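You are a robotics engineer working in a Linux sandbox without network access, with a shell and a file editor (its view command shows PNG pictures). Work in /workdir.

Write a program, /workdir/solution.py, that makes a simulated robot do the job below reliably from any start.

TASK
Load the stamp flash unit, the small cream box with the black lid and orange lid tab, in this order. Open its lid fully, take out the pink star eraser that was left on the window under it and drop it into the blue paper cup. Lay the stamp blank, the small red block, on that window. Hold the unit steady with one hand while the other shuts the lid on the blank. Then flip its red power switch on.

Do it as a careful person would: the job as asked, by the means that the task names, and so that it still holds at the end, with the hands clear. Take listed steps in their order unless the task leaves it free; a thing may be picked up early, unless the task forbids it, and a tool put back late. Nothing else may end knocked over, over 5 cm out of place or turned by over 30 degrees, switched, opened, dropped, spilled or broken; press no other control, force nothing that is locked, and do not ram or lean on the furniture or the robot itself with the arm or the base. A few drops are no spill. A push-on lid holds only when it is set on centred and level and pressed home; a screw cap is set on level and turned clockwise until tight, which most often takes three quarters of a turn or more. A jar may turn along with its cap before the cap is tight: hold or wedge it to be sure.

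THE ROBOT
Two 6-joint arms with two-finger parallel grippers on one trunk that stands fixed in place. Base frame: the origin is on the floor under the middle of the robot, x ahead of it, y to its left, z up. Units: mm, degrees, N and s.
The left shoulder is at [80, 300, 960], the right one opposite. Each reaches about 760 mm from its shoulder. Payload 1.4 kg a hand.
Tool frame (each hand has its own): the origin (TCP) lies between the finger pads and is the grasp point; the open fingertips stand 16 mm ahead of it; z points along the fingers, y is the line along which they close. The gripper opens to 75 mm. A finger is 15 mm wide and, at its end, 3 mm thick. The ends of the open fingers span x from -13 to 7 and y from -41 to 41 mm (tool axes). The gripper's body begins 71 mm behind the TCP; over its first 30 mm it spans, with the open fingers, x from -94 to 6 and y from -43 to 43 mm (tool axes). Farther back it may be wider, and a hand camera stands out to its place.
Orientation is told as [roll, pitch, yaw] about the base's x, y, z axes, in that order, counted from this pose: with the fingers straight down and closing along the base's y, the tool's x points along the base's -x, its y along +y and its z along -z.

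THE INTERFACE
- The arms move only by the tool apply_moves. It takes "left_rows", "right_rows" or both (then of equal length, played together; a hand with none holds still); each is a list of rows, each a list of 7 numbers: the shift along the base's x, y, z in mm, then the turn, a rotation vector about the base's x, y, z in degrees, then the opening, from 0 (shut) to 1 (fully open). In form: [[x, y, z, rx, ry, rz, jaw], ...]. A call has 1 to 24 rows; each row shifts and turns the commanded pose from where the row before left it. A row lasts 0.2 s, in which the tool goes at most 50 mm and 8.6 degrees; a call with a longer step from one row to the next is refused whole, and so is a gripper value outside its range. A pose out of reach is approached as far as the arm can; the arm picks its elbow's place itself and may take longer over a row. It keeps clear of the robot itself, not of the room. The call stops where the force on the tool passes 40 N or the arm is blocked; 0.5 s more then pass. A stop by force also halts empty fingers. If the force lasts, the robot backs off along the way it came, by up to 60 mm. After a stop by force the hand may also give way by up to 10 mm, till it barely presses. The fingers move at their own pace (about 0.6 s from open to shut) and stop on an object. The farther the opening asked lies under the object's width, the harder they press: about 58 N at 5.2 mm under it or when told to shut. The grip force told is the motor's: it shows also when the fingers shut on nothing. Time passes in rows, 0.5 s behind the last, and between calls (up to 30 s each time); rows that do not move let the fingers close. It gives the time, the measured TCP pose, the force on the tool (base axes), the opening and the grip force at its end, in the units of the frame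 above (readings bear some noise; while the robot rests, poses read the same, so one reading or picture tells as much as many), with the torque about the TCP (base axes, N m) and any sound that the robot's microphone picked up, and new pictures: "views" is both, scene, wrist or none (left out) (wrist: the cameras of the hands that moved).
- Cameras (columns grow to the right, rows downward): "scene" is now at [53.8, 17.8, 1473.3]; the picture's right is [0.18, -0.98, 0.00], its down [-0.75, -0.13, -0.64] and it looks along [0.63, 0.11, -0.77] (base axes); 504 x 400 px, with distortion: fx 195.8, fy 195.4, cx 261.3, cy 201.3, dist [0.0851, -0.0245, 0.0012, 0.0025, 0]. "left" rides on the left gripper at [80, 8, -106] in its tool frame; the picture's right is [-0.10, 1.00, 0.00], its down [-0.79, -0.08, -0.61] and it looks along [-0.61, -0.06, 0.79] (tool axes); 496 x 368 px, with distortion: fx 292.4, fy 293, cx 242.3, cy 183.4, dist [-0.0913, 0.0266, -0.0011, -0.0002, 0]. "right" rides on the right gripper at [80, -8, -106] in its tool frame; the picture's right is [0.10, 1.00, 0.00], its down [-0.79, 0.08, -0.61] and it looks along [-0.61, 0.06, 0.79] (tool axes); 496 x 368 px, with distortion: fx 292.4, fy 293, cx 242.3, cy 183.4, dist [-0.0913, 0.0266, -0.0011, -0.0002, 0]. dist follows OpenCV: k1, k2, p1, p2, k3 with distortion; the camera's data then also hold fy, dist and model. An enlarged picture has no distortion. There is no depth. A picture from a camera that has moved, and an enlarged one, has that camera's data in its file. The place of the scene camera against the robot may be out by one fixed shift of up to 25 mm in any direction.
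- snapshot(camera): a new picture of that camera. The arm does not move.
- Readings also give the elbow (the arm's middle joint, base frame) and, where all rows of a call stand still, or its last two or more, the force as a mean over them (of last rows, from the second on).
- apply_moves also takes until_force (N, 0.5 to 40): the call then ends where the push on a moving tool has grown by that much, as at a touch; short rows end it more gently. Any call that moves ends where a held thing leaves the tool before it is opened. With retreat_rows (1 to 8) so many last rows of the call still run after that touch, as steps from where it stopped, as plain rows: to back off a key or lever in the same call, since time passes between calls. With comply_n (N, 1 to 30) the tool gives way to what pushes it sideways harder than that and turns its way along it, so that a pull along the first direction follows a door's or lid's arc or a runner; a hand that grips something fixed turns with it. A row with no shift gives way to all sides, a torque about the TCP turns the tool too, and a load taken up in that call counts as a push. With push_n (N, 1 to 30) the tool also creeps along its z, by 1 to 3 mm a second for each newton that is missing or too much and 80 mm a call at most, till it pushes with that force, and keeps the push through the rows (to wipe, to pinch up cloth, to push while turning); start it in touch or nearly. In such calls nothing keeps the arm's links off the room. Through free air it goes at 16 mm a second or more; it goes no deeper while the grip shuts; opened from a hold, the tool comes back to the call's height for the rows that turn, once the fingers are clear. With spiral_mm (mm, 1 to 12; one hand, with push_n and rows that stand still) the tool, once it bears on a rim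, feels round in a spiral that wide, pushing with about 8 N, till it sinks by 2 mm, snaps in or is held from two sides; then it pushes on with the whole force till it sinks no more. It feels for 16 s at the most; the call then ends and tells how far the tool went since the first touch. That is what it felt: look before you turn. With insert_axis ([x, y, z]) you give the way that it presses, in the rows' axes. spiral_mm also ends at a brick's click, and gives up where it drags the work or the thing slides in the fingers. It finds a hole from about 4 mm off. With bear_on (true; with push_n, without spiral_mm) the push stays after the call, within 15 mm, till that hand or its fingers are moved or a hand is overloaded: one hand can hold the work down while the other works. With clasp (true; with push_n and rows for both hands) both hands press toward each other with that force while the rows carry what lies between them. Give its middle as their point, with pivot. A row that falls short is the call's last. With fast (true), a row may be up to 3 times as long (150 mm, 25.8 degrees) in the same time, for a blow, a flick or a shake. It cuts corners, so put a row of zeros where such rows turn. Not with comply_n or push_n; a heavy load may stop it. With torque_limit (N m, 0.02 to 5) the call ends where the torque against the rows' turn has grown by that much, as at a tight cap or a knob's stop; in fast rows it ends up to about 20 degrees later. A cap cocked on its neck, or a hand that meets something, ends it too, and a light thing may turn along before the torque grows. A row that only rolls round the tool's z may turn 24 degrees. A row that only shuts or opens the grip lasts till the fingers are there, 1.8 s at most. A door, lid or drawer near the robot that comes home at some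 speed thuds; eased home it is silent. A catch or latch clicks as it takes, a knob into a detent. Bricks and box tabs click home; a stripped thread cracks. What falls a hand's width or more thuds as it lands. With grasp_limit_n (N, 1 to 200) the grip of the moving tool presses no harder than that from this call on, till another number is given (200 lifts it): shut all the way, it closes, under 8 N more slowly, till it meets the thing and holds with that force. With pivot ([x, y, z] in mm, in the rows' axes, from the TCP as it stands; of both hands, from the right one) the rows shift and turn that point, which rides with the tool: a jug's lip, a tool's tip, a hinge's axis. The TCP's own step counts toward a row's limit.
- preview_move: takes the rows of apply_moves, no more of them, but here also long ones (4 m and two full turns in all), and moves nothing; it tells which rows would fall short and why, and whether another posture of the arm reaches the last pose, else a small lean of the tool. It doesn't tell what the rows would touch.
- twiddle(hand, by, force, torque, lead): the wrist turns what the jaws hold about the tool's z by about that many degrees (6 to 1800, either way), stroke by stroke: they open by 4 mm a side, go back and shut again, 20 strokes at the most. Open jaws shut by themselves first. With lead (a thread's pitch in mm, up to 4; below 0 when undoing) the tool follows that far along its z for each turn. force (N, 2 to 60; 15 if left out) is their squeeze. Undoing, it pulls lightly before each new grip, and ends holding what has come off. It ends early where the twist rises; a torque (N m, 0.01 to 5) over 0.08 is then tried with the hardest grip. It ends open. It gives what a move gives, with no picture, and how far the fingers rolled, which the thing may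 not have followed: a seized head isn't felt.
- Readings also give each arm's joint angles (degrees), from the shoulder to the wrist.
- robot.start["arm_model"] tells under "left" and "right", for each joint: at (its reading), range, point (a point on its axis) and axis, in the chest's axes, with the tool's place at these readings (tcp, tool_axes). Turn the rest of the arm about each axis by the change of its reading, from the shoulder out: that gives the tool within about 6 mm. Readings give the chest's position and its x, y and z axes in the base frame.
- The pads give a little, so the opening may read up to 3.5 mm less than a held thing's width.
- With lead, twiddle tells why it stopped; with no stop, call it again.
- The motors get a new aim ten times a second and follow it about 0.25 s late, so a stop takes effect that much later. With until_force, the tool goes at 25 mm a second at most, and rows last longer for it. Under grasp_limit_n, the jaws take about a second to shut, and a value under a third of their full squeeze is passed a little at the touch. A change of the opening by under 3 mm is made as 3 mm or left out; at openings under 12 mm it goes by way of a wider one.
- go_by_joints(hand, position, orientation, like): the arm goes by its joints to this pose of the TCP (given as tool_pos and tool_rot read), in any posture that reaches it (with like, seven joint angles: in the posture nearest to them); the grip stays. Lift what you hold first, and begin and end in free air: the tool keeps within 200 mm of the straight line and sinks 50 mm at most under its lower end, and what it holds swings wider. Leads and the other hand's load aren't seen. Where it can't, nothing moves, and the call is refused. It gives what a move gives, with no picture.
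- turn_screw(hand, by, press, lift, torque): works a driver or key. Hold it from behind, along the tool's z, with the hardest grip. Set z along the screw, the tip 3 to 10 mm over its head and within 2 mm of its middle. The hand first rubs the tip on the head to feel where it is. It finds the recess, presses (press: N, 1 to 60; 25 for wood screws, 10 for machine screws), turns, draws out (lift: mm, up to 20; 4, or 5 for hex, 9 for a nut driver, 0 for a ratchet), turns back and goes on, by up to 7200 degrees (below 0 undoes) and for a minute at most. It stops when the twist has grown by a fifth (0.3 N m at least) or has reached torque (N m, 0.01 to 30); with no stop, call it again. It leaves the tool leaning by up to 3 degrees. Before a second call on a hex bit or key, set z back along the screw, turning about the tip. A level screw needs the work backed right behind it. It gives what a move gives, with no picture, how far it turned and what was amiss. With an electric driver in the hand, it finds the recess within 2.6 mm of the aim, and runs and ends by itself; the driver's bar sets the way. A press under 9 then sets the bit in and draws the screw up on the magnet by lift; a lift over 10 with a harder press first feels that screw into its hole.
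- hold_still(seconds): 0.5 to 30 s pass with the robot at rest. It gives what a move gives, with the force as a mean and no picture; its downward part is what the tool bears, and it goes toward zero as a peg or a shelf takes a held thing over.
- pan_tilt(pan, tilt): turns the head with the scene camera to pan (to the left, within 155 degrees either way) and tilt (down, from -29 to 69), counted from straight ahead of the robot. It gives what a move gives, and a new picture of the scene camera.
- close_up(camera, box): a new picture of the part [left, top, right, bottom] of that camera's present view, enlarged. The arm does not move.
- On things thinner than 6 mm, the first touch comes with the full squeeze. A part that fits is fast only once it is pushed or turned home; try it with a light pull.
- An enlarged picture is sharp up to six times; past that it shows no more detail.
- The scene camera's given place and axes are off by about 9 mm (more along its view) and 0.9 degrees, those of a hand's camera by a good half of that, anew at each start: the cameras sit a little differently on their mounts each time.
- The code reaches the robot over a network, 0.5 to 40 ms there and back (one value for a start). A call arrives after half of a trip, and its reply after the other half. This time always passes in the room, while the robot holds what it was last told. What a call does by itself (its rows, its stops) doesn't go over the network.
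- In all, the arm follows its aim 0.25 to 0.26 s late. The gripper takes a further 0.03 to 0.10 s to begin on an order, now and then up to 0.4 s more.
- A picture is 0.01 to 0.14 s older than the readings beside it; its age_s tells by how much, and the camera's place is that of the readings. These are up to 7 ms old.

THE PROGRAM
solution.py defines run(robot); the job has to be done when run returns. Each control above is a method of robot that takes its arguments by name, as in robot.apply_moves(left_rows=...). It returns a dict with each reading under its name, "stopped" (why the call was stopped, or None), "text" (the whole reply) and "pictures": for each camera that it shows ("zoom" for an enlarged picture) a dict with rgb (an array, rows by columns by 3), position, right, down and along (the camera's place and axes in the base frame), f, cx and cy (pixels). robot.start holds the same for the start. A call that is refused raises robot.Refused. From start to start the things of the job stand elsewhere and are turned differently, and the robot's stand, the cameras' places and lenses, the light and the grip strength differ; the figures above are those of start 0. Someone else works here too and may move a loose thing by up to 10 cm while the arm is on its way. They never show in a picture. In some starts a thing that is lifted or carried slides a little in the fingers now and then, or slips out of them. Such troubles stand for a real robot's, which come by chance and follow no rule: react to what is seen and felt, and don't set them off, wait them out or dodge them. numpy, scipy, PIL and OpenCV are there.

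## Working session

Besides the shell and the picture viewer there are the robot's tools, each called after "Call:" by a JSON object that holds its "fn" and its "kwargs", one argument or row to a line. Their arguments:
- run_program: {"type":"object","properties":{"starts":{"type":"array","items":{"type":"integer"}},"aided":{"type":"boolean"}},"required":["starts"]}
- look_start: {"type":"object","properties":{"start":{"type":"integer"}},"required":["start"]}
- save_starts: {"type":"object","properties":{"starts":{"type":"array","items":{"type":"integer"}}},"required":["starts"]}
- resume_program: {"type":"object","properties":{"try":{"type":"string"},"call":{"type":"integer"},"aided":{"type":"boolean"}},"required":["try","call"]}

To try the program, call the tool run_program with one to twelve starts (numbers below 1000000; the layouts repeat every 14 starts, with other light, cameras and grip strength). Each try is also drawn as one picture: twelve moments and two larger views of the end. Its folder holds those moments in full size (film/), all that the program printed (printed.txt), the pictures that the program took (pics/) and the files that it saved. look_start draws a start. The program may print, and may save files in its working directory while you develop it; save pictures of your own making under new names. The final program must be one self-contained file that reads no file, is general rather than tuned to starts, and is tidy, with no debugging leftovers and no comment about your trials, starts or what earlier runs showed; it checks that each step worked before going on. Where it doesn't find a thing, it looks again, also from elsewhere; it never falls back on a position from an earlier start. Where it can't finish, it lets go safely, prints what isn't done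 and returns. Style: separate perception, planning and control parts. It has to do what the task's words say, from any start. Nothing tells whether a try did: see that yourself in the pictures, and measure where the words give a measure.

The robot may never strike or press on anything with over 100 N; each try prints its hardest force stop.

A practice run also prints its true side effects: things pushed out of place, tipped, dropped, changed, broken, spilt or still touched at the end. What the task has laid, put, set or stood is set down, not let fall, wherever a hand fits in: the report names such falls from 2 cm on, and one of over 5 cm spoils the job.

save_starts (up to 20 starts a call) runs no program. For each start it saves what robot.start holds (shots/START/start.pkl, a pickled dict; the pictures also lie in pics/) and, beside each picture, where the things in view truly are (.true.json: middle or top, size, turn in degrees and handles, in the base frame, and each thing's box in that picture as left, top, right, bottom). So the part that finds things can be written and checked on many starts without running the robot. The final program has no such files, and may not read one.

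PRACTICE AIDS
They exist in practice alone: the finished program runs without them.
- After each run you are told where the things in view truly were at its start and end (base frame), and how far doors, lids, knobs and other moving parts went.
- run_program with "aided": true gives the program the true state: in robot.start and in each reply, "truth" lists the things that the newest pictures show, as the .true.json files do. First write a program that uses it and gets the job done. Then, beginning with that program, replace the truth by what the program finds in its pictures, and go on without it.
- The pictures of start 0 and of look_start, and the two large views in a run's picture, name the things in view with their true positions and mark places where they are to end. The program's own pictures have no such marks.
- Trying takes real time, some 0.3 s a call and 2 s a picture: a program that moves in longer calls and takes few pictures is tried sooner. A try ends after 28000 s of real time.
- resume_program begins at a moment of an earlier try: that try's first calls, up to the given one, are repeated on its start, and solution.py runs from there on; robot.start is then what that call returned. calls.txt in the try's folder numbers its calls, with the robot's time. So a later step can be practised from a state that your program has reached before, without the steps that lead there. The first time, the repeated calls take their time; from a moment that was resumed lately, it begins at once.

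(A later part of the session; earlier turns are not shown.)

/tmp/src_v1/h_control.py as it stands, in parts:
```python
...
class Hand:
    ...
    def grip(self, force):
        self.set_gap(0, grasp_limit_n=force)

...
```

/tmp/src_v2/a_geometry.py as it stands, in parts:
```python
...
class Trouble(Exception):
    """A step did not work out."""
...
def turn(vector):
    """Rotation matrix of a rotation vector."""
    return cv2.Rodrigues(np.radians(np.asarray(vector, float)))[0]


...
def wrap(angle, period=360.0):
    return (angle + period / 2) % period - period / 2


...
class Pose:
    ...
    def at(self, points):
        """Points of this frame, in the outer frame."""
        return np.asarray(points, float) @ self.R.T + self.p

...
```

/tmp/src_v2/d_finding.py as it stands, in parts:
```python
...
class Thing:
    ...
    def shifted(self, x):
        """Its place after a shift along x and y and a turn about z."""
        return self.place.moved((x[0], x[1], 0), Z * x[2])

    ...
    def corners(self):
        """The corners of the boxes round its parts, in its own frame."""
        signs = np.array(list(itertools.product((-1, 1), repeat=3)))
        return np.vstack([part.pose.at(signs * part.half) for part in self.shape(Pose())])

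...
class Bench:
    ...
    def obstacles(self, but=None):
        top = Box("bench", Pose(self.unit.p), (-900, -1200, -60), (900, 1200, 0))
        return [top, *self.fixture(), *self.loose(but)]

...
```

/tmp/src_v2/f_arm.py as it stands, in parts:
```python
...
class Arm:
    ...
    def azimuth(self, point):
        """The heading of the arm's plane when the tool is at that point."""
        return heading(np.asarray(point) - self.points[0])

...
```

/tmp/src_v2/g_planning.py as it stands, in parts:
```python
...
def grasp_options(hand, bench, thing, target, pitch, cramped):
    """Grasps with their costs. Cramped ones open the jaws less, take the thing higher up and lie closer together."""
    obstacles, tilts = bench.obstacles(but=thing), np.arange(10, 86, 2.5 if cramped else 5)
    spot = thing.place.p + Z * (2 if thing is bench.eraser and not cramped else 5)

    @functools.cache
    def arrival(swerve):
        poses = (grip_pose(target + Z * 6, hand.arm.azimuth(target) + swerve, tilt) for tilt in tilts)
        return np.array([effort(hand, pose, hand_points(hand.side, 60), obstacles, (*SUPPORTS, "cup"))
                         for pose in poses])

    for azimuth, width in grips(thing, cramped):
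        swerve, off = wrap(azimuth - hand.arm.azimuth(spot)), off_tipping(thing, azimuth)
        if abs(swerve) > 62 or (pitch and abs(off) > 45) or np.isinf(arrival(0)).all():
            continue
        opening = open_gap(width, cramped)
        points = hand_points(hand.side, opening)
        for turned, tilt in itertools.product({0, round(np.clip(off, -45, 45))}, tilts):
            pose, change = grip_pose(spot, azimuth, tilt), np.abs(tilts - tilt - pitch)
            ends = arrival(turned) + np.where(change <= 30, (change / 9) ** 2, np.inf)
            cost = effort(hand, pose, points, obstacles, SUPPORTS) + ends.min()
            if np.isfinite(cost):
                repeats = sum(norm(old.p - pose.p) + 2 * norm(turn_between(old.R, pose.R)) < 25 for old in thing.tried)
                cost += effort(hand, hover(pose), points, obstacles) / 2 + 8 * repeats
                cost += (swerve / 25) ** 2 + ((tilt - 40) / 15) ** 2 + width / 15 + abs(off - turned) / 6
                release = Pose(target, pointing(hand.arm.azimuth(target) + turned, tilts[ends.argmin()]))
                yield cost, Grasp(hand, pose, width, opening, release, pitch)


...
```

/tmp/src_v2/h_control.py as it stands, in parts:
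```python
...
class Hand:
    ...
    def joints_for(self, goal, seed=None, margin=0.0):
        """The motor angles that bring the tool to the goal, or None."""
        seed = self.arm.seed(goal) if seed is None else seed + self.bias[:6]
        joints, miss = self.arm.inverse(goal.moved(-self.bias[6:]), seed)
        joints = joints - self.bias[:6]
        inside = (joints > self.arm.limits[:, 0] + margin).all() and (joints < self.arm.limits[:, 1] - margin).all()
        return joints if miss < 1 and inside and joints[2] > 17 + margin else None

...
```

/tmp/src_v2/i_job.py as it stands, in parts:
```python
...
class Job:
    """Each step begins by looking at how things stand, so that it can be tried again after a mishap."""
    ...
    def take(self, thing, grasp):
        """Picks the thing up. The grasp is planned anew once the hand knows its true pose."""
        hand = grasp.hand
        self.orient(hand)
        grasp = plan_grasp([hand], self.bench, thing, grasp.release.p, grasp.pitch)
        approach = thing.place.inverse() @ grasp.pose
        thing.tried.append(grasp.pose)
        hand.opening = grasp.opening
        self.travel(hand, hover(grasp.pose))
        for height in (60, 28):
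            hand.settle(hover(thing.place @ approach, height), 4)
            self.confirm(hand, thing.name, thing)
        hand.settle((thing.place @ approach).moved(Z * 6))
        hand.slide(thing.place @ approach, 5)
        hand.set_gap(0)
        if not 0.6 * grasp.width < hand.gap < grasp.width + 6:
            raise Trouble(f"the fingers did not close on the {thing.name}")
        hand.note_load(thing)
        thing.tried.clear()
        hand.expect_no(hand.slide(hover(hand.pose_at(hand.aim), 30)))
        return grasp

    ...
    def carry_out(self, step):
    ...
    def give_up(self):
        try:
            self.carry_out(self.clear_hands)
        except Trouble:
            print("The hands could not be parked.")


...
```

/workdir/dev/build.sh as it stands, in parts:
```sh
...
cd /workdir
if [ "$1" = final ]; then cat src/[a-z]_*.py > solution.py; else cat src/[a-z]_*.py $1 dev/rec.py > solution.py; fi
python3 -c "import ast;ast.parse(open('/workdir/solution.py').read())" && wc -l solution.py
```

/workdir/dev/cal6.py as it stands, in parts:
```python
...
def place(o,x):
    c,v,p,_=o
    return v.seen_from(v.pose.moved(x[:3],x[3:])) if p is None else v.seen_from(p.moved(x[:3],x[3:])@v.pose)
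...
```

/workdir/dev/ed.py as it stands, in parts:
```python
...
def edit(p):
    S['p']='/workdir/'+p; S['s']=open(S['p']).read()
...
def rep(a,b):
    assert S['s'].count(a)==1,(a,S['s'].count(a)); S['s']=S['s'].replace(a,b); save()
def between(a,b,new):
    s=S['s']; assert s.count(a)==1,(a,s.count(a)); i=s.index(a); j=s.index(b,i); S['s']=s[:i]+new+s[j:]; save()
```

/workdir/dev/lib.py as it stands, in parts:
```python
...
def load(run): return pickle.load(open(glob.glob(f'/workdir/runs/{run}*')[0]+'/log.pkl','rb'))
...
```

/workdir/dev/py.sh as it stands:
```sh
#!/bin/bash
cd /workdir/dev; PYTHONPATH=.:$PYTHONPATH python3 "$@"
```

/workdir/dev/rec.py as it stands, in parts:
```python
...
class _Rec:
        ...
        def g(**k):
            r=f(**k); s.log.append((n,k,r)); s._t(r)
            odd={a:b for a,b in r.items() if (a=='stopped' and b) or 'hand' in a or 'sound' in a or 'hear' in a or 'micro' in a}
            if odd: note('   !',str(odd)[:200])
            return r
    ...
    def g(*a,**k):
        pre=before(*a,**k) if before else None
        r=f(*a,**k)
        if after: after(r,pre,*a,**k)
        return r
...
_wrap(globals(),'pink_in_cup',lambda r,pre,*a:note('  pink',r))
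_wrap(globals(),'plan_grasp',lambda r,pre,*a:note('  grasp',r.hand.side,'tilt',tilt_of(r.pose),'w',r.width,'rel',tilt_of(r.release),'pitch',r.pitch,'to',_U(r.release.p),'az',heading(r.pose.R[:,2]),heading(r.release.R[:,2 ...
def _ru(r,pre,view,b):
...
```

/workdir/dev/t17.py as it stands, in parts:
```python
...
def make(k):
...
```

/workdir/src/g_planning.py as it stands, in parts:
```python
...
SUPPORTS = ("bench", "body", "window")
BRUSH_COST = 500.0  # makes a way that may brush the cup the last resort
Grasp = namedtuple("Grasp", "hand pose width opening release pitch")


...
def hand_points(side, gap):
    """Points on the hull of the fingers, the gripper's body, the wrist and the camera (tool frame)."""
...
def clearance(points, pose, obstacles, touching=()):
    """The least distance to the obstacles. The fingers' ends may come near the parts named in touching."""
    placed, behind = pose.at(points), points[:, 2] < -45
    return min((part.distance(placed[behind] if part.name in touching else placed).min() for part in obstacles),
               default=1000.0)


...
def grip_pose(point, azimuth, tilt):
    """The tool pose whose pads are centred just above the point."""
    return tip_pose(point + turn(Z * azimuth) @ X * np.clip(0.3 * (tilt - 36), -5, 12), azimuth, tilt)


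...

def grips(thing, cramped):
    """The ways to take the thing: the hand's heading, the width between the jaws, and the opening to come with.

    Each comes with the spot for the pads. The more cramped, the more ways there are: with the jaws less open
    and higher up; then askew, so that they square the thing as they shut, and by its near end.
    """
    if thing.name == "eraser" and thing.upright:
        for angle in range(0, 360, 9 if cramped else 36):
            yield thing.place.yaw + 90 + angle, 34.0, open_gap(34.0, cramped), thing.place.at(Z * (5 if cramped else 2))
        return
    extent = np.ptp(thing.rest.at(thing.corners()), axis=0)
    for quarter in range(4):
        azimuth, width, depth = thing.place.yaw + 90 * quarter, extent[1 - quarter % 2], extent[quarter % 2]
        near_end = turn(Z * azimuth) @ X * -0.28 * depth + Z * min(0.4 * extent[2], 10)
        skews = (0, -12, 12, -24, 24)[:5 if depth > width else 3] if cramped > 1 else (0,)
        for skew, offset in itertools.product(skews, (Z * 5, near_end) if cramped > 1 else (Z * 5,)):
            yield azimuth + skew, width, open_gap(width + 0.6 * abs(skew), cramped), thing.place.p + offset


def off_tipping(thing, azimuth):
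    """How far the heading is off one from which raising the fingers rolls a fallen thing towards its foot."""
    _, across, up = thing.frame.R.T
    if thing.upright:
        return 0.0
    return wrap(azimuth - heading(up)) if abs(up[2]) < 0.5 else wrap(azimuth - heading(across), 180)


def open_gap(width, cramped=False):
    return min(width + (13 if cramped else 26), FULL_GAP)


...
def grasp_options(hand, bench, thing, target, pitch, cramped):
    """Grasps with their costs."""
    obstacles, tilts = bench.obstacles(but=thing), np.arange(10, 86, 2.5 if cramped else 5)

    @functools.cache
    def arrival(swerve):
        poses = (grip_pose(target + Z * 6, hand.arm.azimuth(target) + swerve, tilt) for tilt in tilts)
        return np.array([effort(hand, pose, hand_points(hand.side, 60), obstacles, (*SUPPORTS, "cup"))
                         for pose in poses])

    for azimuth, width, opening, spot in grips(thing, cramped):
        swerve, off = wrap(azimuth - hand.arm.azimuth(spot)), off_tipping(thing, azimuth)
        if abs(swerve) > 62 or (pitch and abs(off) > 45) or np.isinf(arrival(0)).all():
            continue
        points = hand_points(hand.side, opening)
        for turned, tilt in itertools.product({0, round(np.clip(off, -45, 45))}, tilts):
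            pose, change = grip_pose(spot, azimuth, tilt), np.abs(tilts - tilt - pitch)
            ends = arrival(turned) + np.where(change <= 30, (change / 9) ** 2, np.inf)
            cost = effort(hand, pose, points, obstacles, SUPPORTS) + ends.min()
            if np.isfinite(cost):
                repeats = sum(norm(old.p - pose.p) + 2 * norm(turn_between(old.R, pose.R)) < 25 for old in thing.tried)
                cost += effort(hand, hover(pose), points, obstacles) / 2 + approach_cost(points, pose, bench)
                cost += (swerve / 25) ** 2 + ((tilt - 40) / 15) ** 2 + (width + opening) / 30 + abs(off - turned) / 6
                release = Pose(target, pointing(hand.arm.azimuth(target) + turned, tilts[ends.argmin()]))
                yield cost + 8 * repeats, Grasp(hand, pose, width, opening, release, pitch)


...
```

```bash
cd /workdir; grep -n "class Star" -A32 src/b_shapes.py; cat > dev/t18.py <<'E'
from t17 import *
R=[r for r in pickle.load(open('/tmp/after.pkl','rb')) if not r[6]]
def probe(r):
    job,b,t,tg,st,s,u,v,far=make(r[0]); ob=b.obstacles(but=t); out=[]
    for back,up,margin in ((0,5,4),(6,5,4),(15,5,4),(15,8,4),(15,8,1)):
        n={'l':[],'r':[]}
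        for h in job.hands:
            for sw in range(-72,73,8):
                az=h.arm.azimuth(t.place.p)+sw
                for tl in np.arange(30,86,2.5):
                    pose=grip_pose(t.place.p+Z*up-turn(Z*az)@X*back,az,tl)
                    if clearance(hand_points(h.side,48),pose,ob,SUPPORTS)>1 and h.joints_for(pose,margin=margin) is not None: n[h.side[0]].append((sw,tl))
        out.append(' '.join(f'{k}{len(x)}:{min(a for a,_ in x)}..{max(a for a,_ in x)}' for k,x in n.items() if x) or '-')
    return f'{r[:5]} '+' | '.join(out)
if __name__=='__main__': print(*Pool(2).map(probe,R,1),sep='\n')
E
time dev/py.sh t18.py
```

```text
79:class Star(Box):
80-    """A flat five-pointed star with one point along its x."""
81-
82-    def __init__(self, name, frame, outer, inner, height, shade):
83-        super().__init__(name, frame, (-outer, -outer, 0), (outer, outer, height), 0.0, shade)
84-        angles = np.radians(np.arange(10) * 36)
85-        self.corners = np.c_[np.cos(angles), np.sin(angles), 0 * angles] * np.tile([outer, inner], 5)[:, None]
86-
87-    def covers(self, own):
88-        """Whether points of its own frame lie in the star."""
89-        radius, angle = norm(own[..., :2]), np.abs(wrap(np.arctan2(own[..., 1], own[..., 0]), 0.4 * np.pi))
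90-        outward = np.cross(self.corners[1] - self.corners[0], Z)
91-        within = radius * (np.cos(angle) * outward[0] + np.sin(angle) * outward[1]) < self.corners[0] @ outward
92-        return within & (np.abs(own[..., 2]) < self.half[2])
93-
94-    def outline(self, eye, step):
95-        up, edges = Z * self.half[2], []
96-        for a, b in zip(self.corners, np.roll(self.corners, -1, 0)):
97-            edges += [(a + up, b + up), (a - up, b - up)]
98-        found = []
99-        for a, b in edges + [(corner - up, corner + up) for corner in self.corners[::2]]:
100-            across = direction(np.cross(b - a, a - eye))
101-            points, normals, tangents = along_edge(a, b, across, step / 2)
102-            sights = points[:, None] + direction(points - eye)[:, None] * np.arange(-36, 36, 0.7)[:, None]
103-            ahead, behind = (self.covers(sights + side * across).any(1) for side in (1, -1))
104-            on = ahead != behind
105-            found.append((points[on], (normals * np.where(behind, 1, -1)[:, None])[on], tangents[on]))
106-        return found
107-
108-    def hides(self, eye, points):
109-        own = self.pose.local(points)
110-        sights = own[:, None] + direction(self.pose.local(eye) - own)[:, None] * np.arange(1, 160, 2.5)[:, None]
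111-        return self.covers(sights).any(1)
(18, 12, 'blank', 45, 50) - | - | r4:16..24 | r4:8..24 | r5:8..24
(19, 8, 'eraser', 46, 19) - | - | - | - | -
(35, 1, 'eraser', 31, 53) - | - | r1:16..16 | - | r1:16..16
(54, 4, 'blank', 35, 34) - | - | - | - | -
(59, 11, 'eraser', 18, 50) - | - | l1:8..8 r1:16..16 | l1:8..8 | l1:8..8 r1:16..16
(87, 8, 'eraser', 49, 19) - | - | - | r2:0..8 | r3:-8..8
(95, 6, 'eraser', 63, 41) - | r2:16..24 | r21:8..40 | r20:8..40 | r21:8..40
(103, 7, 'eraser', 15, 49) - | - | l13:0..8 r4:8..24 | l13:0..8 r5:8..24 | l14:0..8 r5:8..24
(116, 3, 'blank', 37, 31) - | - | - | r1:8..8 | r1:8..8
(123, 0, 'eraser', 6, 55) - | - | l9:8..16 | l10:0..16 | l11:0..16
(125, 6, 'eraser', -1, 53) - | - | l4:16..16 r11:-32..24 | l5:16..16 r11:-32..24 | l5:16..16 r12:-32..24
(126, 4, 'blank', 70, -12) - | - | - | r3:-8..8 | r3:-8..8
(127, 7, 'eraser', 53, 39) - | - | r14:8..32 | r14:8..32 | r15:8..32
(131, 6, 'eraser', -2, 51) - | - | l15:8..24 r17:-40..24 | l17:8..24 r19:-40..24 | l17:8..24 r19:-40..24
(142, 0, 'blank', 67, 27) - | - | - | r1:0..0 | r1:0..0
(157, 0, 'eraser', 51, 36) - | - | - | - | -
(163, 6, 'eraser', 57, 39) - | - | r17:8..32 | r17:8..32 | r17:8..32
(165, 8, 'eraser', 44, 51) - | - | - | - | -
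(174, 4, 'blank', 68, 20) - | - | - | r2:0..8 | r2:0..8
(191, 1, 'eraser', 29, 44) - | r3:16..24 | r19:0..32 | r19:0..32 | r19:0..32
(200, 0, 'blank', 51, 19) r1:8..8 | r6:-8..16 | l2:40..40 r12:-8..16 | l3:40..48 r16:-8..24 | l3:40..48 r17:-8..24
(209, 9, 'eraser', 43, 48) - | - | l4:-8..0 r4:8..16 | l4:-8..0 r4:8..16 | l4:-8..0 r4:8..16
(218, 8, 'blank', 22, 48) - | - | l1:-8..-8 | l1:-8..-8 | l1:-8..-8
(223, 4, 'eraser', 16, 48) - | - | l9:-8..0 | l9:-8..0 | l10:-8..0
(235, 9, 'eraser', 2, 51) - | l2:24..24 | l45:0..32 r4:0..16 | l48:-8..32 r4:0..16 | l48:-8..32 r5:0..16
(243, 12, 'eraser', 33, 50) - | - | r1:24..24 | r2:16..24 | r2:16..24
(253, 8, 'eraser', 60, 45) - | - | - | - | -
(263, 11, 'eraser', 40, 48) - | - | r5:8..24 | r3:16..24 | r5:8..24
(265, 10, 'eraser', 23, 55) r1:16..16 | r7:-8..24 | r22:-16..32 | r21:-16..32 | r22:-16..32
(271, 13, 'eraser', 15, 54) - | - | l12:8..24 | l12:8..24 | l12:8..24
(275, 3, 'eraser', 66, 19) - | - | - | - | -
(285, 10, 'eraser', -1, 53) - | r3:8..16 | l19:16..24 r18:-32..24 | l20:16..24 r23:-40..24 | l20:16..24 r24:-40..32
(286, 4, 'blank', 64, 24) - | - | - | - | -
(287, 12, 'eraser', 42, 42) - | r1:16..16 | r16:8..32 | r18:0..32 | r19:0..32
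(291, 0, 'eraser', 20, 53) - | - | l9:0..8 | l9:0..8 | l9:0..8
(295, 2, 'eraser', 2, 50) r1:16..16 | l2:24..24 r5:0..16 | l29:8..24 r35:-48..32 | l38:0..24 r34:-48..32 | l39:0..24 r37:-48..32
(305, 4, 'eraser', -32, 52) - | l6:24..24 | l37:0..24 | l41:0..24 | l41:0..24
(315, 8, 'eraser', 70, 3) - | r3:-8..8 | r11:-16..16 | r14:-16..16 | r17:-16..16
(323, 11, 'eraser', 36, 37) - | - | r14:8..32 | r14:8..32 | r14:8..32
(325, 0, 'eraser', 46, 53) - | - | - | - | -
(328, 3, 'blank', 66, 5) - | - | - | - | -
(335, 1, 'eraser', 37, 38) r1:16..16 | r7:8..24 | r33:0..40 | r33:0..40 | r33:0..40
(346, 7, 'blank', -15, 52) - | - | l29:8..24 r15:-40..16 | l32:8..24 r18:-40..24 | l32:8..24 r19:-40..24
(359, 6, 'eraser', 14, 49) - | r3:8..24 | l4:8..8 r19:-40..32 | l5:0..8 r17:-40..32 | l5:0..8 r18:-40..32
(372, 8, 'blank', 65, 19) - | - | - | - | -
(386, 4, 'blank', 53, 34) - | - | - | - | -
(391, 2, 'eraser', 16, 52) r1:16..16 | r5:8..24 | l6:16..24 r17:-8..32 | l10:8..24 r19:-8..32 | l10:8..24 r19:-8..32
real	5m40.016s
user	11m5.032s
sys	0m0.223s
```

```bash
cd /workdir; cat > /tmp/e.py <<'E'
from ed import *
edit('src/g_planning.py')
rep('''Grasp = namedtuple("Grasp", "hand pose width opening release pitch")
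''','''Grip = namedtuple("Grip", "spot azimuth width skew")  # where the pads go, from which heading, how far apart and askew
Grasp = namedtuple("Grasp", "hand pose grip opening release pitch")
''')
between('def grips(thing, cramped):','def off_tipping','''def star_grips(thing, cramped):
    """The ways to take the flat eraser. When cramped: higher up and from more sides; then by its two near points."""
    for angle in range(0, 360, 9 if cramped else 36):
        azimuth = thing.place.yaw + 90 + angle
        yield Grip(thing.place.at(Z * (5 if cramped else 2)), azimuth, 34.0, 0)
        if cramped > 1 and abs(wrap(90 + angle, 72)) < 20:
            yield Grip(thing.place.at(Z * 3) - turn(Z * azimuth) @ X * 12, azimuth, 30.0, 0)


def block_grips(thing, cramped):
    """The ways to take a thing by two sides. When very cramped: also by its near end, and askew."""
    extent = np.ptp(thing.rest.at(thing.corners()), axis=0)
    for quarter in range(4):
        azimuth, width, depth = thing.place.yaw + 90 * quarter, extent[1 - quarter % 2], extent[quarter % 2]
        middle = thing.place.at(Z * 5)
        near_end = thing.place.at(Z * 0.4 * min(extent)) - turn(Z * azimuth) @ X * 0.28 * depth
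        skews = range(-24, 25, 12) if depth > width else (-12, 0, 12)
        for spot, skew in itertools.product((middle, near_end), skews) if cramped > 1 else [(middle, 0)]:
            yield Grip(spot, azimuth + skew, width, skew)


''')
rep('''    for azimuth, width, opening, spot in grips(thing, cramped):
        swerve, off''','''    for grip in (star_grips if thing is bench.eraser and thing.upright else block_grips)(thing, cramped):
        spot, azimuth, width, skew = grip
        swerve, off''')
rep('''        points = hand_points(hand.side, opening)
        for turned''','''        opening = open_gap(width + 0.6 * abs(skew), cramped)
        points = hand_points(hand.side, opening)
        for turned''')
rep('''                cost += (swerve / 25) ** 2 + ((tilt - 40) / 15) ** 2 + (width + opening) / 30 + abs(off - turned) / 6
''','''                cost += (swerve / 25) ** 2 + ((tilt - 40) / 15) ** 2 + width / 15 + abs(off - turned) / 6
''')
rep("yield cost + 8 * repeats, Grasp(hand, pose, width, opening, release, pitch)","yield cost + 8 * repeats + abs(skew) / 4, Grasp(hand, pose, grip, opening, release, pitch)")
rep('''    """Grasps with their costs."""''','''    """Grasps with their costs. cramped (0 to 2) tells how far the search goes; cramped jaws open less."""''')
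edit('src/i_job.py')
rep('''        if not 0.6 * grasp.width < hand.gap < grasp.width + 6:
            raise Trouble(f"the fingers did not close on the {thing.name}")
''','''        if not 0.6 * grasp.grip.width < hand.gap < grasp.grip.width + 6 + 0.4 * abs(grasp.grip.skew):
            raise Trouble(f"the fingers did not close on the {thing.name}")
        thing.place = thing.shifted((0, 0, grasp.grip.skew))  # the jaws have squared it
''')
edit('dev/rec.py')
rep("'w',r.width,","'grip',r.grip,")
E
dev/py.sh /tmp/e.py; cat > dev/e_grip.py <<'E'


_sg,_bg=star_grips,block_grips
_first={'blank':True}
def star_grips(t,c): return [g for g in _sg(t,2) if g.width==30.0 and abs(wrap(g.azimuth-t.place.yaw,72))>=WANT[0]]
def block_grips(t,c): return [g for g in _bg(t,2) if abs(g.skew)==WANT[1] and (g.spot[2]-t.place.p[2]>6)==WANT[2]]
WANT=[0,24,True]
_r0=run
def run(robot):
    k=int(abs(robot.start['left_tool_pos'][0]*10))%4
    WANT[:]=[(0,24,True),(15,24,False),(15,12,True),(8,24,True)][k]; print(WANT)
    job=Job(robot)
    for step in (job.survey,job.open_lid,job.bin_eraser,job.lay_blank):
        try: job.carry_out(step)
        except Trouble: job.give_up()
E
dev/build.sh dev/e_grip.py; awk 'length>120' src/*.py
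```

```text
1846 solution.py
```

Call:
{"fn": "run_program", "kwargs": {
  "starts": [2,5,6,9,13],
  "aided": true
}}

```text
start 2: the program ran to its end; ended at 209 s after 130 calls; force stops 0; side effects: none; picture: runs/037_start2/film.png
truly, at the start (base frame, mm): flash unit lid middle [633.0, -37.0, 991.0], turned to -0.0 degrees (shut 0.0, open 100.0); treat cup middle [476.0, -292.0, 915.0], turned -103.0 degrees; stamp blank middle [477.0, 172.0, 891.0], turned -12.0 degrees; stamp flash unit middle [620.0, -50.0, 931.0], turned -45.0 degrees; stamp flash unit power switch middle [497.0, -74.0, 916.0], turned to -0.0 degrees (shut 0.0, open 48.0); sign pouch middle [470.0, 400.0, 881.0], turned -91.0 degrees; sign pouch middle [474.0, 394.0, 882.0], turned -93.0 degrees; bunting flag middle [475.0, -420.0, 880.0], its own corners [[410.0, -365.0, 880.0], [410.0, -475.0, 880.0], [540.0, -475.0, 880.0], [540.0, -365.0, 880.0]], 100% lying open; mini notebook drawer middle [581.0, 318.0, 759.0], slid to 0.0 (shut 0.0, open 315.0); heat bench ribbon spool drawer middle [581.0, -348.0, 759.0], slid to 0.0 (shut 0.0, open 315.0); laminator power switch middle [580.0, 425.0, 934.0], turned to -0.0 degrees (shut 0.0, open 48.0); bar tack machine sew button middle [582.0, -490.0, 934.0], slid to -0.0 (shut 0.0, open 3.0); stamp flash unit flash button middle [624.0, -145.0, 964.0], slid to -0.0 (shut 0.0, open 3.0); presser foot middle [660.0, -326.0, 995.0], slid to 30.0 (shut 0.0, open 30.0); bar tack machine power switch middle [587.0, -570.0, 984.0], turned to -0.0 degrees (shut 0.0, open 48.0); laminator middle [710.0, 390.0, 960.0], turned -90.0 degrees
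truly, at the end (base frame, mm): flash unit lid middle [689.0, 19.0, 1055.0], turned to 100.0 degrees (shut 0.0, open 100.0); treat cup middle [476.0, -292.0, 915.0], turned -103.0 degrees; stamp blank middle [619.0, -46.0, 971.0], turned -31.0 degrees; flash window top [622.0, -48.0, 960.0], turned -45.0 degrees; stamp flash unit middle [620.0, -50.0, 931.0], turned -45.0 degrees; stamp flash unit power switch middle [497.0, -74.0, 916.0], turned to -0.0 degrees (shut 0.0, open 48.0); sign pouch middle [470.0, 400.0, 881.0], turned -91.0 degrees; sign pouch middle [474.0, 394.0, 882.0], turned -93.0 degrees; bunting flag middle [475.0, -420.0, 880.0], its own corners [[410.0, -365.0, 880.0], [410.0, -475.0, 880.0], [540.0, -475.0, 880.0], [540.0, -365.0, 880.0]], 100% lying open; laminator power switch middle [580.0, 425.0, 934.0], turned to -0.0 degrees (shut 0.0, open 48.0); bar tack machine sew button middle [582.0, -490.0, 934.0], slid to -0.0 (shut 0.0, open 3.0); bar tack machine power switch middle [587.0, -570.0, 984.0], turned to -0.0 degrees (shut 0.0, open 48.0); tacker needle bar middle [650.0, -355.0, 1026.0], slid to -0.0 (shut 0.0, open 40.0); thread reel middle [650.0, -490.0, 1154.0], turned -90.0 degrees; presser foot middle [660.0, -326.0, 995.0], slid to 30.0 (shut 0.0, open 30.0); tacker handwheel middle [650.0, -623.0, 1085.0], turned to 0.0 degrees (shut 0.0, open 360.0)
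truly, parts that move: flash unit lid turns from 0 (shut) to 100 (open) degrees: -0 at the start, -0 to 100 on the way, 100 at the end; stamp flash unit power switch turns from 0 (shut) to 48 (open) degrees: -0 at the start, -0 to -0 on the way, -0 at the end; mini notebook drawer slides from 0 (shut) to 315 (open) mm: 0 at the start, 0 to 0 on the way, 0 at the end; heat bench ribbon spool drawer slides from 0 (shut) to 315 (open) mm: 0 at the start, 0 to 0 on the way, 0 at the end; laminator power switch turns from 0 (shut) to 48 (open) degrees: -0 at the start, -0 to -0 on the way, -0 at the end; bar tack machine sew button slides from 0 (shut) to 3 (open) mm: -0 at the start, -0 to -0 on the way, -0 at the end; stamp flash unit flash button slides from 0 (shut) to 3 (open) mm: -0 at the start, -0 to -0 on the way, -0 at the end; presser foot slides from 0 (shut) to 30 (open) mm: 30 at the start, 30 to 30 on the way, 30 at the end
[15, 24, False]
lay_blank: the left hand does not see the blank where it was

start 5: the program ran to its end; ended at 188 s after 116 calls; force stops 0; side effects: none; picture: runs/037_start5/film.png
truly, at the start (base frame, mm): flash unit lid middle [633.0, -87.0, 991.0], turned to -0.0 degrees (shut 0.0, open 100.0); treat cup middle [473.0, -353.0, 915.0], turned 45.0 degrees; stamp blank middle [479.0, 183.0, 891.0], turned 119.0 degrees; stamp flash unit middle [620.0, -100.0, 931.0], turned -45.0 degrees; stamp flash unit power switch middle [497.0, -124.0, 916.0], turned to -0.0 degrees (shut 0.0, open 48.0); sign pouch middle [470.0, 350.0, 881.0], turned -91.0 degrees; sign pouch middle [474.0, 344.0, 882.0], turned -93.0 degrees; bunting flag middle [475.0, -470.0, 880.0], its own corners [[410.0, -415.0,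 880.0], [410.0, -525.0, 880.0], [540.0, -525.0, 880.0], [540.0, -415.0, 880.0]], 100% lying open; laminator power switch middle [580.0, 375.0, 934.0], turned to -0.0 degrees (shut 0.0, open 48.0); mini notebook drawer middle [581.0, 268.0, 759.0], slid to 0.0 (shut 0.0, open 315.0); heat bench ribbon spool drawer middle [581.0, -398.0, 759.0], slid to 0.0 (shut 0.0, open 315.0); stamp flash unit flash button middle [624.0, -195.0, 964.0], slid to -0.0 (shut 0.0, open 3.0); bar tack machine sew button middle [582.0, -540.0, 934.0], slid to -0.0 (shut 0.0, open 3.0); presser foot middle [660.0, -376.0, 995.0], slid to 30.0 (shut 0.0, open 30.0); laminator middle [710.0, 340.0, 960.0], turned -90.0 degrees; bar tack machine power switch middle [587.0, -620.0, 984.0], turned to -0.0 degrees (shut 0.0, open 48.0)
truly, at the end (base frame, mm): flash unit lid middle [689.0, -31.0, 1055.0], turned to 100.0 degrees (shut 0.0, open 100.0); treat cup middle [473.0, -353.0, 915.0], turned 45.0 degrees; stamp blank middle [626.0, -97.0, 971.0], turned 143.0 degrees; flash window top [622.0, -98.0, 960.0], turned -45.0 degrees; stamp flash unit middle [620.0, -100.0, 931.0], turned -45.0 degrees; stamp flash unit power switch middle [497.0, -124.0, 916.0], turned to -0.0 degrees (shut 0.0, open 48.0); sign pouch middle [470.0, 350.0, 881.0], turned -91.0 degrees; sign pouch middle [474.0, 344.0, 882.0], turned -93.0 degrees; bunting flag middle [475.0, -470.0, 880.0], its own corners [[410.0, -415.0, 880.0], [410.0, -525.0, 880.0], [540.0, -525.0, 880.0], [540.0, -415.0, 880.0]], 100% lying open; laminator power switch middle [580.0, 375.0, 934.0], turned to -0.0 degrees (shut 0.0, open 48.0); tacker needle bar middle [650.0, -405.0, 1026.0], slid to -0.0 (shut 0.0, open 40.0);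 presser foot middle [660.0, -376.0, 995.0], slid to 30.0 (shut 0.0, open 30.0); bar tack machine sew button middle [582.0, -540.0, 934.0], slid to -0.0 (shut 0.0, open 3.0); thread reel middle [650.0, -540.0, 1154.0], turned -90.0 degrees; stamp flash unit flash button middle [624.0, -195.0, 964.0], slid to -0.0 (shut 0.0, open 3.0); bar tack machine power switch middle [587.0, -620.0, 984.0], turned to -0.0 degrees (shut 0.0, open 48.0)
truly, parts that move: flash unit lid turns from 0 (shut) to 100 (open) degrees: -0 at the start, -0 to 100 on the way, 100 at the end; stamp flash unit power switch turns from 0 (shut) to 48 (open) degrees: -0 at the start, -0 to -0 on the way, -0 at the end; laminator power switch turns from 0 (shut) to 48 (open) degrees: -0 at the start, -0 to -0 on the way, -0 at the end; mini notebook drawer slides from 0 (shut) to 315 (open) mm: 0 at the start, 0 to 0 on the way, 0 at the end; heat bench ribbon spool drawer slides from 0 (shut) to 315 (open) mm: 0 at the start, 0 to 0 on the way, 0 at the end; stamp flash unit flash button slides from 0 (shut) to 3 (open) mm: -0 at the start, -0 to -0 on the way, -0 at the end; bar tack machine sew button slides from 0 (shut) to 3 (open) mm: -0 at the start, -0 to -0 on the way, -0 at the end; presser foot slides from 0 (shut) to 30 (open) mm: 30 at the start, 30 to 30 on the way, 30 at the end
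[0, 24, True]

start 6: the program ran to its end; ended at 192 s after 120 calls; force stops 0; side effects: none; picture: runs/037_start6/film.png
truly, at the start (base frame, mm): flash unit lid middle [683.0, -87.0, 991.0], turned to -0.0 degrees (shut 0.0, open 100.0); treat cup middle [510.0, -348.0, 915.0], turned 73.0 degrees; stamp blank middle [534.0, 76.0, 891.0], turned -30.0 degrees; stamp flash unit middle [670.0, -100.0, 931.0], turned -45.0 degrees; stamp flash unit power switch middle [547.0, -124.0, 916.0], turned to -0.0 degrees (shut 0.0, open 48.0); sign pouch middle [520.0, 350.0, 881.0], turned -91.0 degrees; sign pouch middle [524.0, 344.0, 882.0], turned -93.0 degrees; mini notebook drawer middle [631.0, 268.0, 759.0], slid to 0.0 (shut 0.0, open 315.0); bunting flag middle [525.0, -470.0, 880.0], its own corners [[460.0, -415.0, 880.0], [460.0, -525.0, 880.0], [590.0, -525.0, 880.0], [590.0, -415.0, 880.0]], 100% lying open; heat bench ribbon spool drawer middle [631.0, -398.0, 759.0], slid to 0.0 (shut 0.0, open 315.0); laminator middle [760.0, 340.0, 960.0], turned -90.0 degrees; stamp flash unit flash button middle [674.0, -195.0, 964.0], slid to -0.0 (shut 0.0, open 3.0); presser foot middle [710.0, -376.0, 995.0], slid to 30.0 (shut 0.0, open 30.0)
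truly, at the end (base frame, mm): flash unit lid middle [739.0, -31.0, 1055.0], turned to 100.0 degrees (shut 0.0, open 100.0); star eraser middle [511.0, -348.0, 891.0], turned -113.0 degrees; treat cup middle [510.0, -348.0, 915.0], turned 73.0 degrees; stamp blank middle [680.0, -94.0, 971.0], turned -60.0 degrees; flash window top [672.0, -98.0, 960.0], turned -45.0 degrees; stamp flash unit middle [670.0, -100.0, 931.0], turned -45.0 degrees; stamp flash unit power switch middle [547.0, -124.0, 916.0], turned to -0.0 degrees (shut 0.0, open 48.0); sign pouch middle [520.0, 350.0, 881.0], turned -91.0 degrees; sign pouch middle [524.0, 344.0, 882.0], turned -93.0 degrees; bunting flag middle [525.0, -470.0, 880.0], its own corners [[460.0, -415.0, 880.0], [460.0, -525.0, 880.0], [590.0, -525.0, 880.0], [590.0, -415.0, 880.0]], 100% lying open; laminator power switch middle [630.0, 375.0, 934.0], turned to -0.0 degrees (shut 0.0, open 48.0); bar tack machine sew button middle [632.0, -540.0, 934.0], slid to -0.0 (shut 0.0, open 3.0); tacker needle bar middle [700.0, -405.0, 1026.0], slid to -0.0 (shut 0.0, open 40.0); presser foot middle [710.0, -376.0, 995.0], slid to 30.0 (shut 0.0, open 30.0); bar tack machine power switch middle [637.0, -620.0, 984.0], turned to -0.0 degrees (shut 0.0, open 48.0); thread reel middle [700.0, -540.0, 1154.0], turned -90.0 degrees
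truly, parts that move: flash unit lid turns from 0 (shut) to 100 (open) degrees: -0 at the start, -0 to 100 on the way, 100 at the end; stamp flash unit power switch turns from 0 (shut) to 48 (open) degrees: -0 at the start, -0 to -0 on the way, -0 at the end; mini notebook drawer slides from 0 (shut) to 315 (open) mm: 0 at the start, 0 to 0 on the way, 0 at the end; heat bench ribbon spool drawer slides from 0 (shut) to 315 (open) mm: 0 at the start, 0 to 0 on the way, 0 at the end; stamp flash unit flash button slides from 0 (shut) to 3 (open) mm: -0 at the start, -0 to -0 on the way, -0 at the end; presser foot slides from 0 (shut) to 30 (open) mm: 30 at the start, 30 to 30 on the way, 30 at the end; laminator power switch turns from 0 (shut) to 48 (open) degrees: -0 at the start, -0 to -0 on the way, -0 at the end; bar tack machine power switch turns from 0 (shut) to 48 (open) degrees: -0 at the start, -0 to -0 on the way, -0 at the end
[15, 12, True]

start 9: the program ran to its end; ended at 194 s after 121 calls; force stops 0; side effects: none; picture: runs/037_start9/film.png
truly, at the start (base frame, mm): flash unit lid middle [633.0, 63.0, 991.0], turned to -0.0 degrees (shut 0.0, open 100.0); treat cup middle [502.0, -200.0, 915.0], turned 37.0 degrees; stamp blank middle [435.0, 272.0, 891.0], turned 107.0 degrees; stamp flash unit middle [620.0, 50.0, 931.0], turned -45.0 degrees; stamp flash unit power switch middle [497.0, 26.0, 916.0], turned to -0.0 degrees (shut 0.0, open 48.0); bunting flag middle [475.0, -320.0, 880.0], its own corners [[410.0, -265.0, 880.0], [410.0, -375.0, 880.0], [540.0, -375.0, 880.0], [540.0, -265.0, 880.0]], 100% lying open; sign pouch middle [474.0, 494.0, 882.0], turned -93.0 degrees; sign pouch middle [470.0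, 500.0, 881.0], turned -91.0 degrees; heat bench ribbon spool drawer middle [581.0, -248.0, 759.0], slid to 0.0 (shut 0.0, open 315.0); mini notebook drawer middle [581.0, 418.0, 759.0], slid to 0.0 (shut 0.0, open 315.0); bar tack machine power switch middle [587.0, -470.0, 984.0], turned to -0.0 degrees (shut 0.0, open 48.0); laminator power switch middle [580.0, 525.0, 934.0], turned to -0.0 degrees (shut 0.0, open 48.0); presser foot middle [660.0, -226.0, 995.0], slid to 30.0 (shut 0.0, open 30.0); stamp flash unit flash button middle [624.0, -45.0, 964.0], slid to -0.0 (shut 0.0, open 3.0); thread reel middle [650.0, -390.0, 1154.0], turned -90.0 degrees
truly, at the end (base frame, mm): flash unit lid middle [689.0, 119.0, 1055.0], turned to 100.0 degrees (shut 0.0, open 100.0); treat cup middle [502.0, -200.0, 915.0], turned 37.0 degrees; stamp blank middle [623.0, 53.0, 971.0], turned 155.0 degrees; flash window top [622.0, 52.0, 960.0], turned -45.0 degrees; stamp flash unit middle [620.0, 50.0, 931.0], turned -45.0 degrees; stamp flash unit power switch middle [497.0, 26.0, 916.0], turned to -0.0 degrees (shut 0.0, open 48.0); bunting flag middle [475.0, -320.0, 880.0], its own corners [[410.0, -265.0, 880.0], [410.0, -375.0, 880.0], [540.0, -375.0, 880.0], [540.0, -265.0, 880.0]], 100% lying open; sign pouch middle [474.0, 494.0, 882.0], turned -93.0 degrees; sign pouch middle [470.0, 500.0, 881.0], turned -91.0 degrees; bar tack machine power switch middle [587.0, -470.0, 984.0], turned to -0.0 degrees (shut 0.0, open 48.0); bar tack machine sew button middle [582.0, -390.0, 934.0], slid to -0.0 (shut 0.0, open 3.0); laminator power switch middle [580.0, 525.0, 934.0], turned to -0.0 degrees (shut 0.0, open 48.0); thread reel middle [650.0, -390.0, 1154.0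], turned -90.0 degrees; tacker handwheel middle [650.0, -523.0, 1085.0], turned to 0.0 degrees (shut 0.0, open 360.0); tacker needle bar middle [650.0, -255.0, 1026.0], slid to -0.0 (shut 0.0, open 40.0); presser foot middle [660.0, -226.0, 995.0], slid to 30.0 (shut 0.0, open 30.0)
truly, parts that move: flash unit lid turns from 0 (shut) to 100 (open) degrees: -0 at the start, -0 to 100 on the way, 100 at the end; stamp flash unit power switch turns from 0 (shut) to 48 (open) degrees: -0 at the start, -0 to -0 on the way, -0 at the end; heat bench ribbon spool drawer slides from 0 (shut) to 315 (open) mm: 0 at the start, 0 to 0 on the way, 0 at the end; mini notebook drawer slides from 0 (shut) to 315 (open) mm: 0 at the start, 0 to 0 on the way, 0 at the end; bar tack machine power switch turns from 0 (shut) to 48 (open) degrees: -0 at the start, -0 to -0 on the way, -0 at the end; laminator power switch turns from 0 (shut) to 48 (open) degrees: -0 at the start, -0 to -0 on the way, -0 at the end; presser foot slides from 0 (shut) to 30 (open) mm: 30 at the start, 30 to 30 on the way, 30 at the end; stamp flash unit flash button slides from 0 (shut) to 3 (open) mm: -0 at the start, -0 to -0 on the way, -0 at the end
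[0, 24, True]

start 13: the program ran to its end; ended at 179 s after 115 calls; force stops 0; side effects: none; picture: runs/037_start13/film.png
truly, at the start (base frame, mm): flash unit lid middle [633.0, 63.0, 991.0], turned to -0.0 degrees (shut 0.0, open 100.0); treat cup middle [510.0, -179.0, 915.0], turned 40.0 degrees; stamp blank middle [492.0, 313.0, 891.0], turned 101.0 degrees; stamp flash unit middle [620.0, 50.0, 931.0], turned -45.0 degrees; stamp flash unit power switch middle [497.0, 26.0, 916.0], turned to -0.0 degrees (shut 0.0, open 48.0); bunting flag middle [475.0, -320.0, 880.0], its own corners [[410.0, -265.0, 880.0], [410.0, -375.0, 880.0], [540.0, -375.0, 880.0], [540.0, -265.0, 880.0]], 100% lying open; sign pouch middle [474.0, 494.0, 882.0], turned -93.0 degrees; sign pouch middle [470.0, 500.0, 881.0], turned -91.0 degrees; bar tack machine sew button middle [582.0, -390.0, 934.0], slid to -0.0 (shut 0.0, open 3.0); heat bench ribbon spool drawer middle [581.0, -248.0, 759.0], slid to 0.0 (shut 0.0, open 315.0); mini notebook drawer middle [581.0, 418.0, 759.0], slid to 0.0 (shut 0.0, open 315.0); bar tack machine power switch middle [587.0, -470.0, 984.0], turned to -0.0 degrees (shut 0.0, open 48.0); laminator power switch middle [580.0, 525.0, 934.0], turned to -0.0 degrees (shut 0.0, open 48.0); presser foot middle [660.0, -226.0, 995.0], slid to 30.0 (shut 0.0, open 30.0); stamp flash unit flash button middle [624.0, -45.0, 964.0], slid to -0.0 (shut 0.0, open 3.0); thread reel middle [650.0, -390.0, 1154.0], turned -90.0 degrees
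truly, at the end (base frame, mm): flash unit lid middle [689.0, 119.0, 1055.0], turned to 100.0 degrees (shut 0.0, open 100.0); treat cup middle [510.0, -179.0, 915.0], turned 40.0 degrees; stamp blank middle [628.0, 52.0, 971.0], turned 154.0 degrees; flash window top [622.0, 52.0, 960.0], turned -45.0 degrees; stamp flash unit middle [620.0, 50.0, 931.0], turned -45.0 degrees; stamp flash unit power switch middle [498.0, 26.0, 916.0], turned to -0.0 degrees (shut 0.0, open 48.0); sign pouch middle [474.0, 494.0, 882.0], turned -93.0 degrees; sign pouch middle [470.0, 500.0, 881.0], turned -91.0 degrees; bunting flag middle [475.0, -320.0, 880.0], its own corners [[410.0, -265.0, 880.0], [410.0, -375.0, 880.0], [540.0, -375.0, 880.0], [540.0, -265.0, 880.0]], 100% lying open; bar tack machine power switch middle [587.0, -470.0, 984.0], turned to -0.0 degrees (shut 0.0, open 48.0); bar tack machine sew button middle [582.0, -390.0, 934.0], slid to -0.0 (shut 0.0, open 3.0); laminator power switch middle [580.0, 525.0, 934.0], turned to -0.0 degrees (shut 0.0, open 48.0); thread reel middle [650.0, -390.0, 1154.0], turned -90.0 degrees; tacker handwheel middle [650.0, -523.0, 1085.0], turned to 0.0 degrees (shut 0.0, open 360.0); tacker needle bar middle [650.0, -255.0, 1026.0], slid to -0.0 (shut 0.0, open 40.0); presser foot middle [660.0, -226.0, 995.0], slid to 30.0 (shut 0.0, open 30.0)
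truly, parts that move: flash unit lid turns from 0 (shut) to 100 (open) degrees: -0 at the start, -0 to 100 on the way, 100 at the end; stamp flash unit power switch turns from 0 (shut) to 48 (open) degrees: -0 at the start, -0 to -0 on the way, -0 at the end; bar tack machine sew button slides from 0 (shut) to 3 (open) mm: -0 at the start, -0 to -0 on the way, -0 at the end; heat bench ribbon spool drawer slides from 0 (shut) to 315 (open) mm: 0 at the start, 0 to 0 on the way, 0 at the end; mini notebook drawer slides from 0 (shut) to 315 (open) mm: 0 at the start, 0 to 0 on the way, 0 at the end; bar tack machine power switch turns from 0 (shut) to 48 (open) degrees: -0 at the start, -0 to -0 on the way, -0 at the end; laminator power switch turns from 0 (shut) to 48 (open) degrees: -0 at the start, -0 to -0 on the way, -0 at the end; presser foot slides from 0 (shut) to 30 (open) mm: 30 at the start, 30 to 30 on the way, 30 at the end
[8, 24, True]
```

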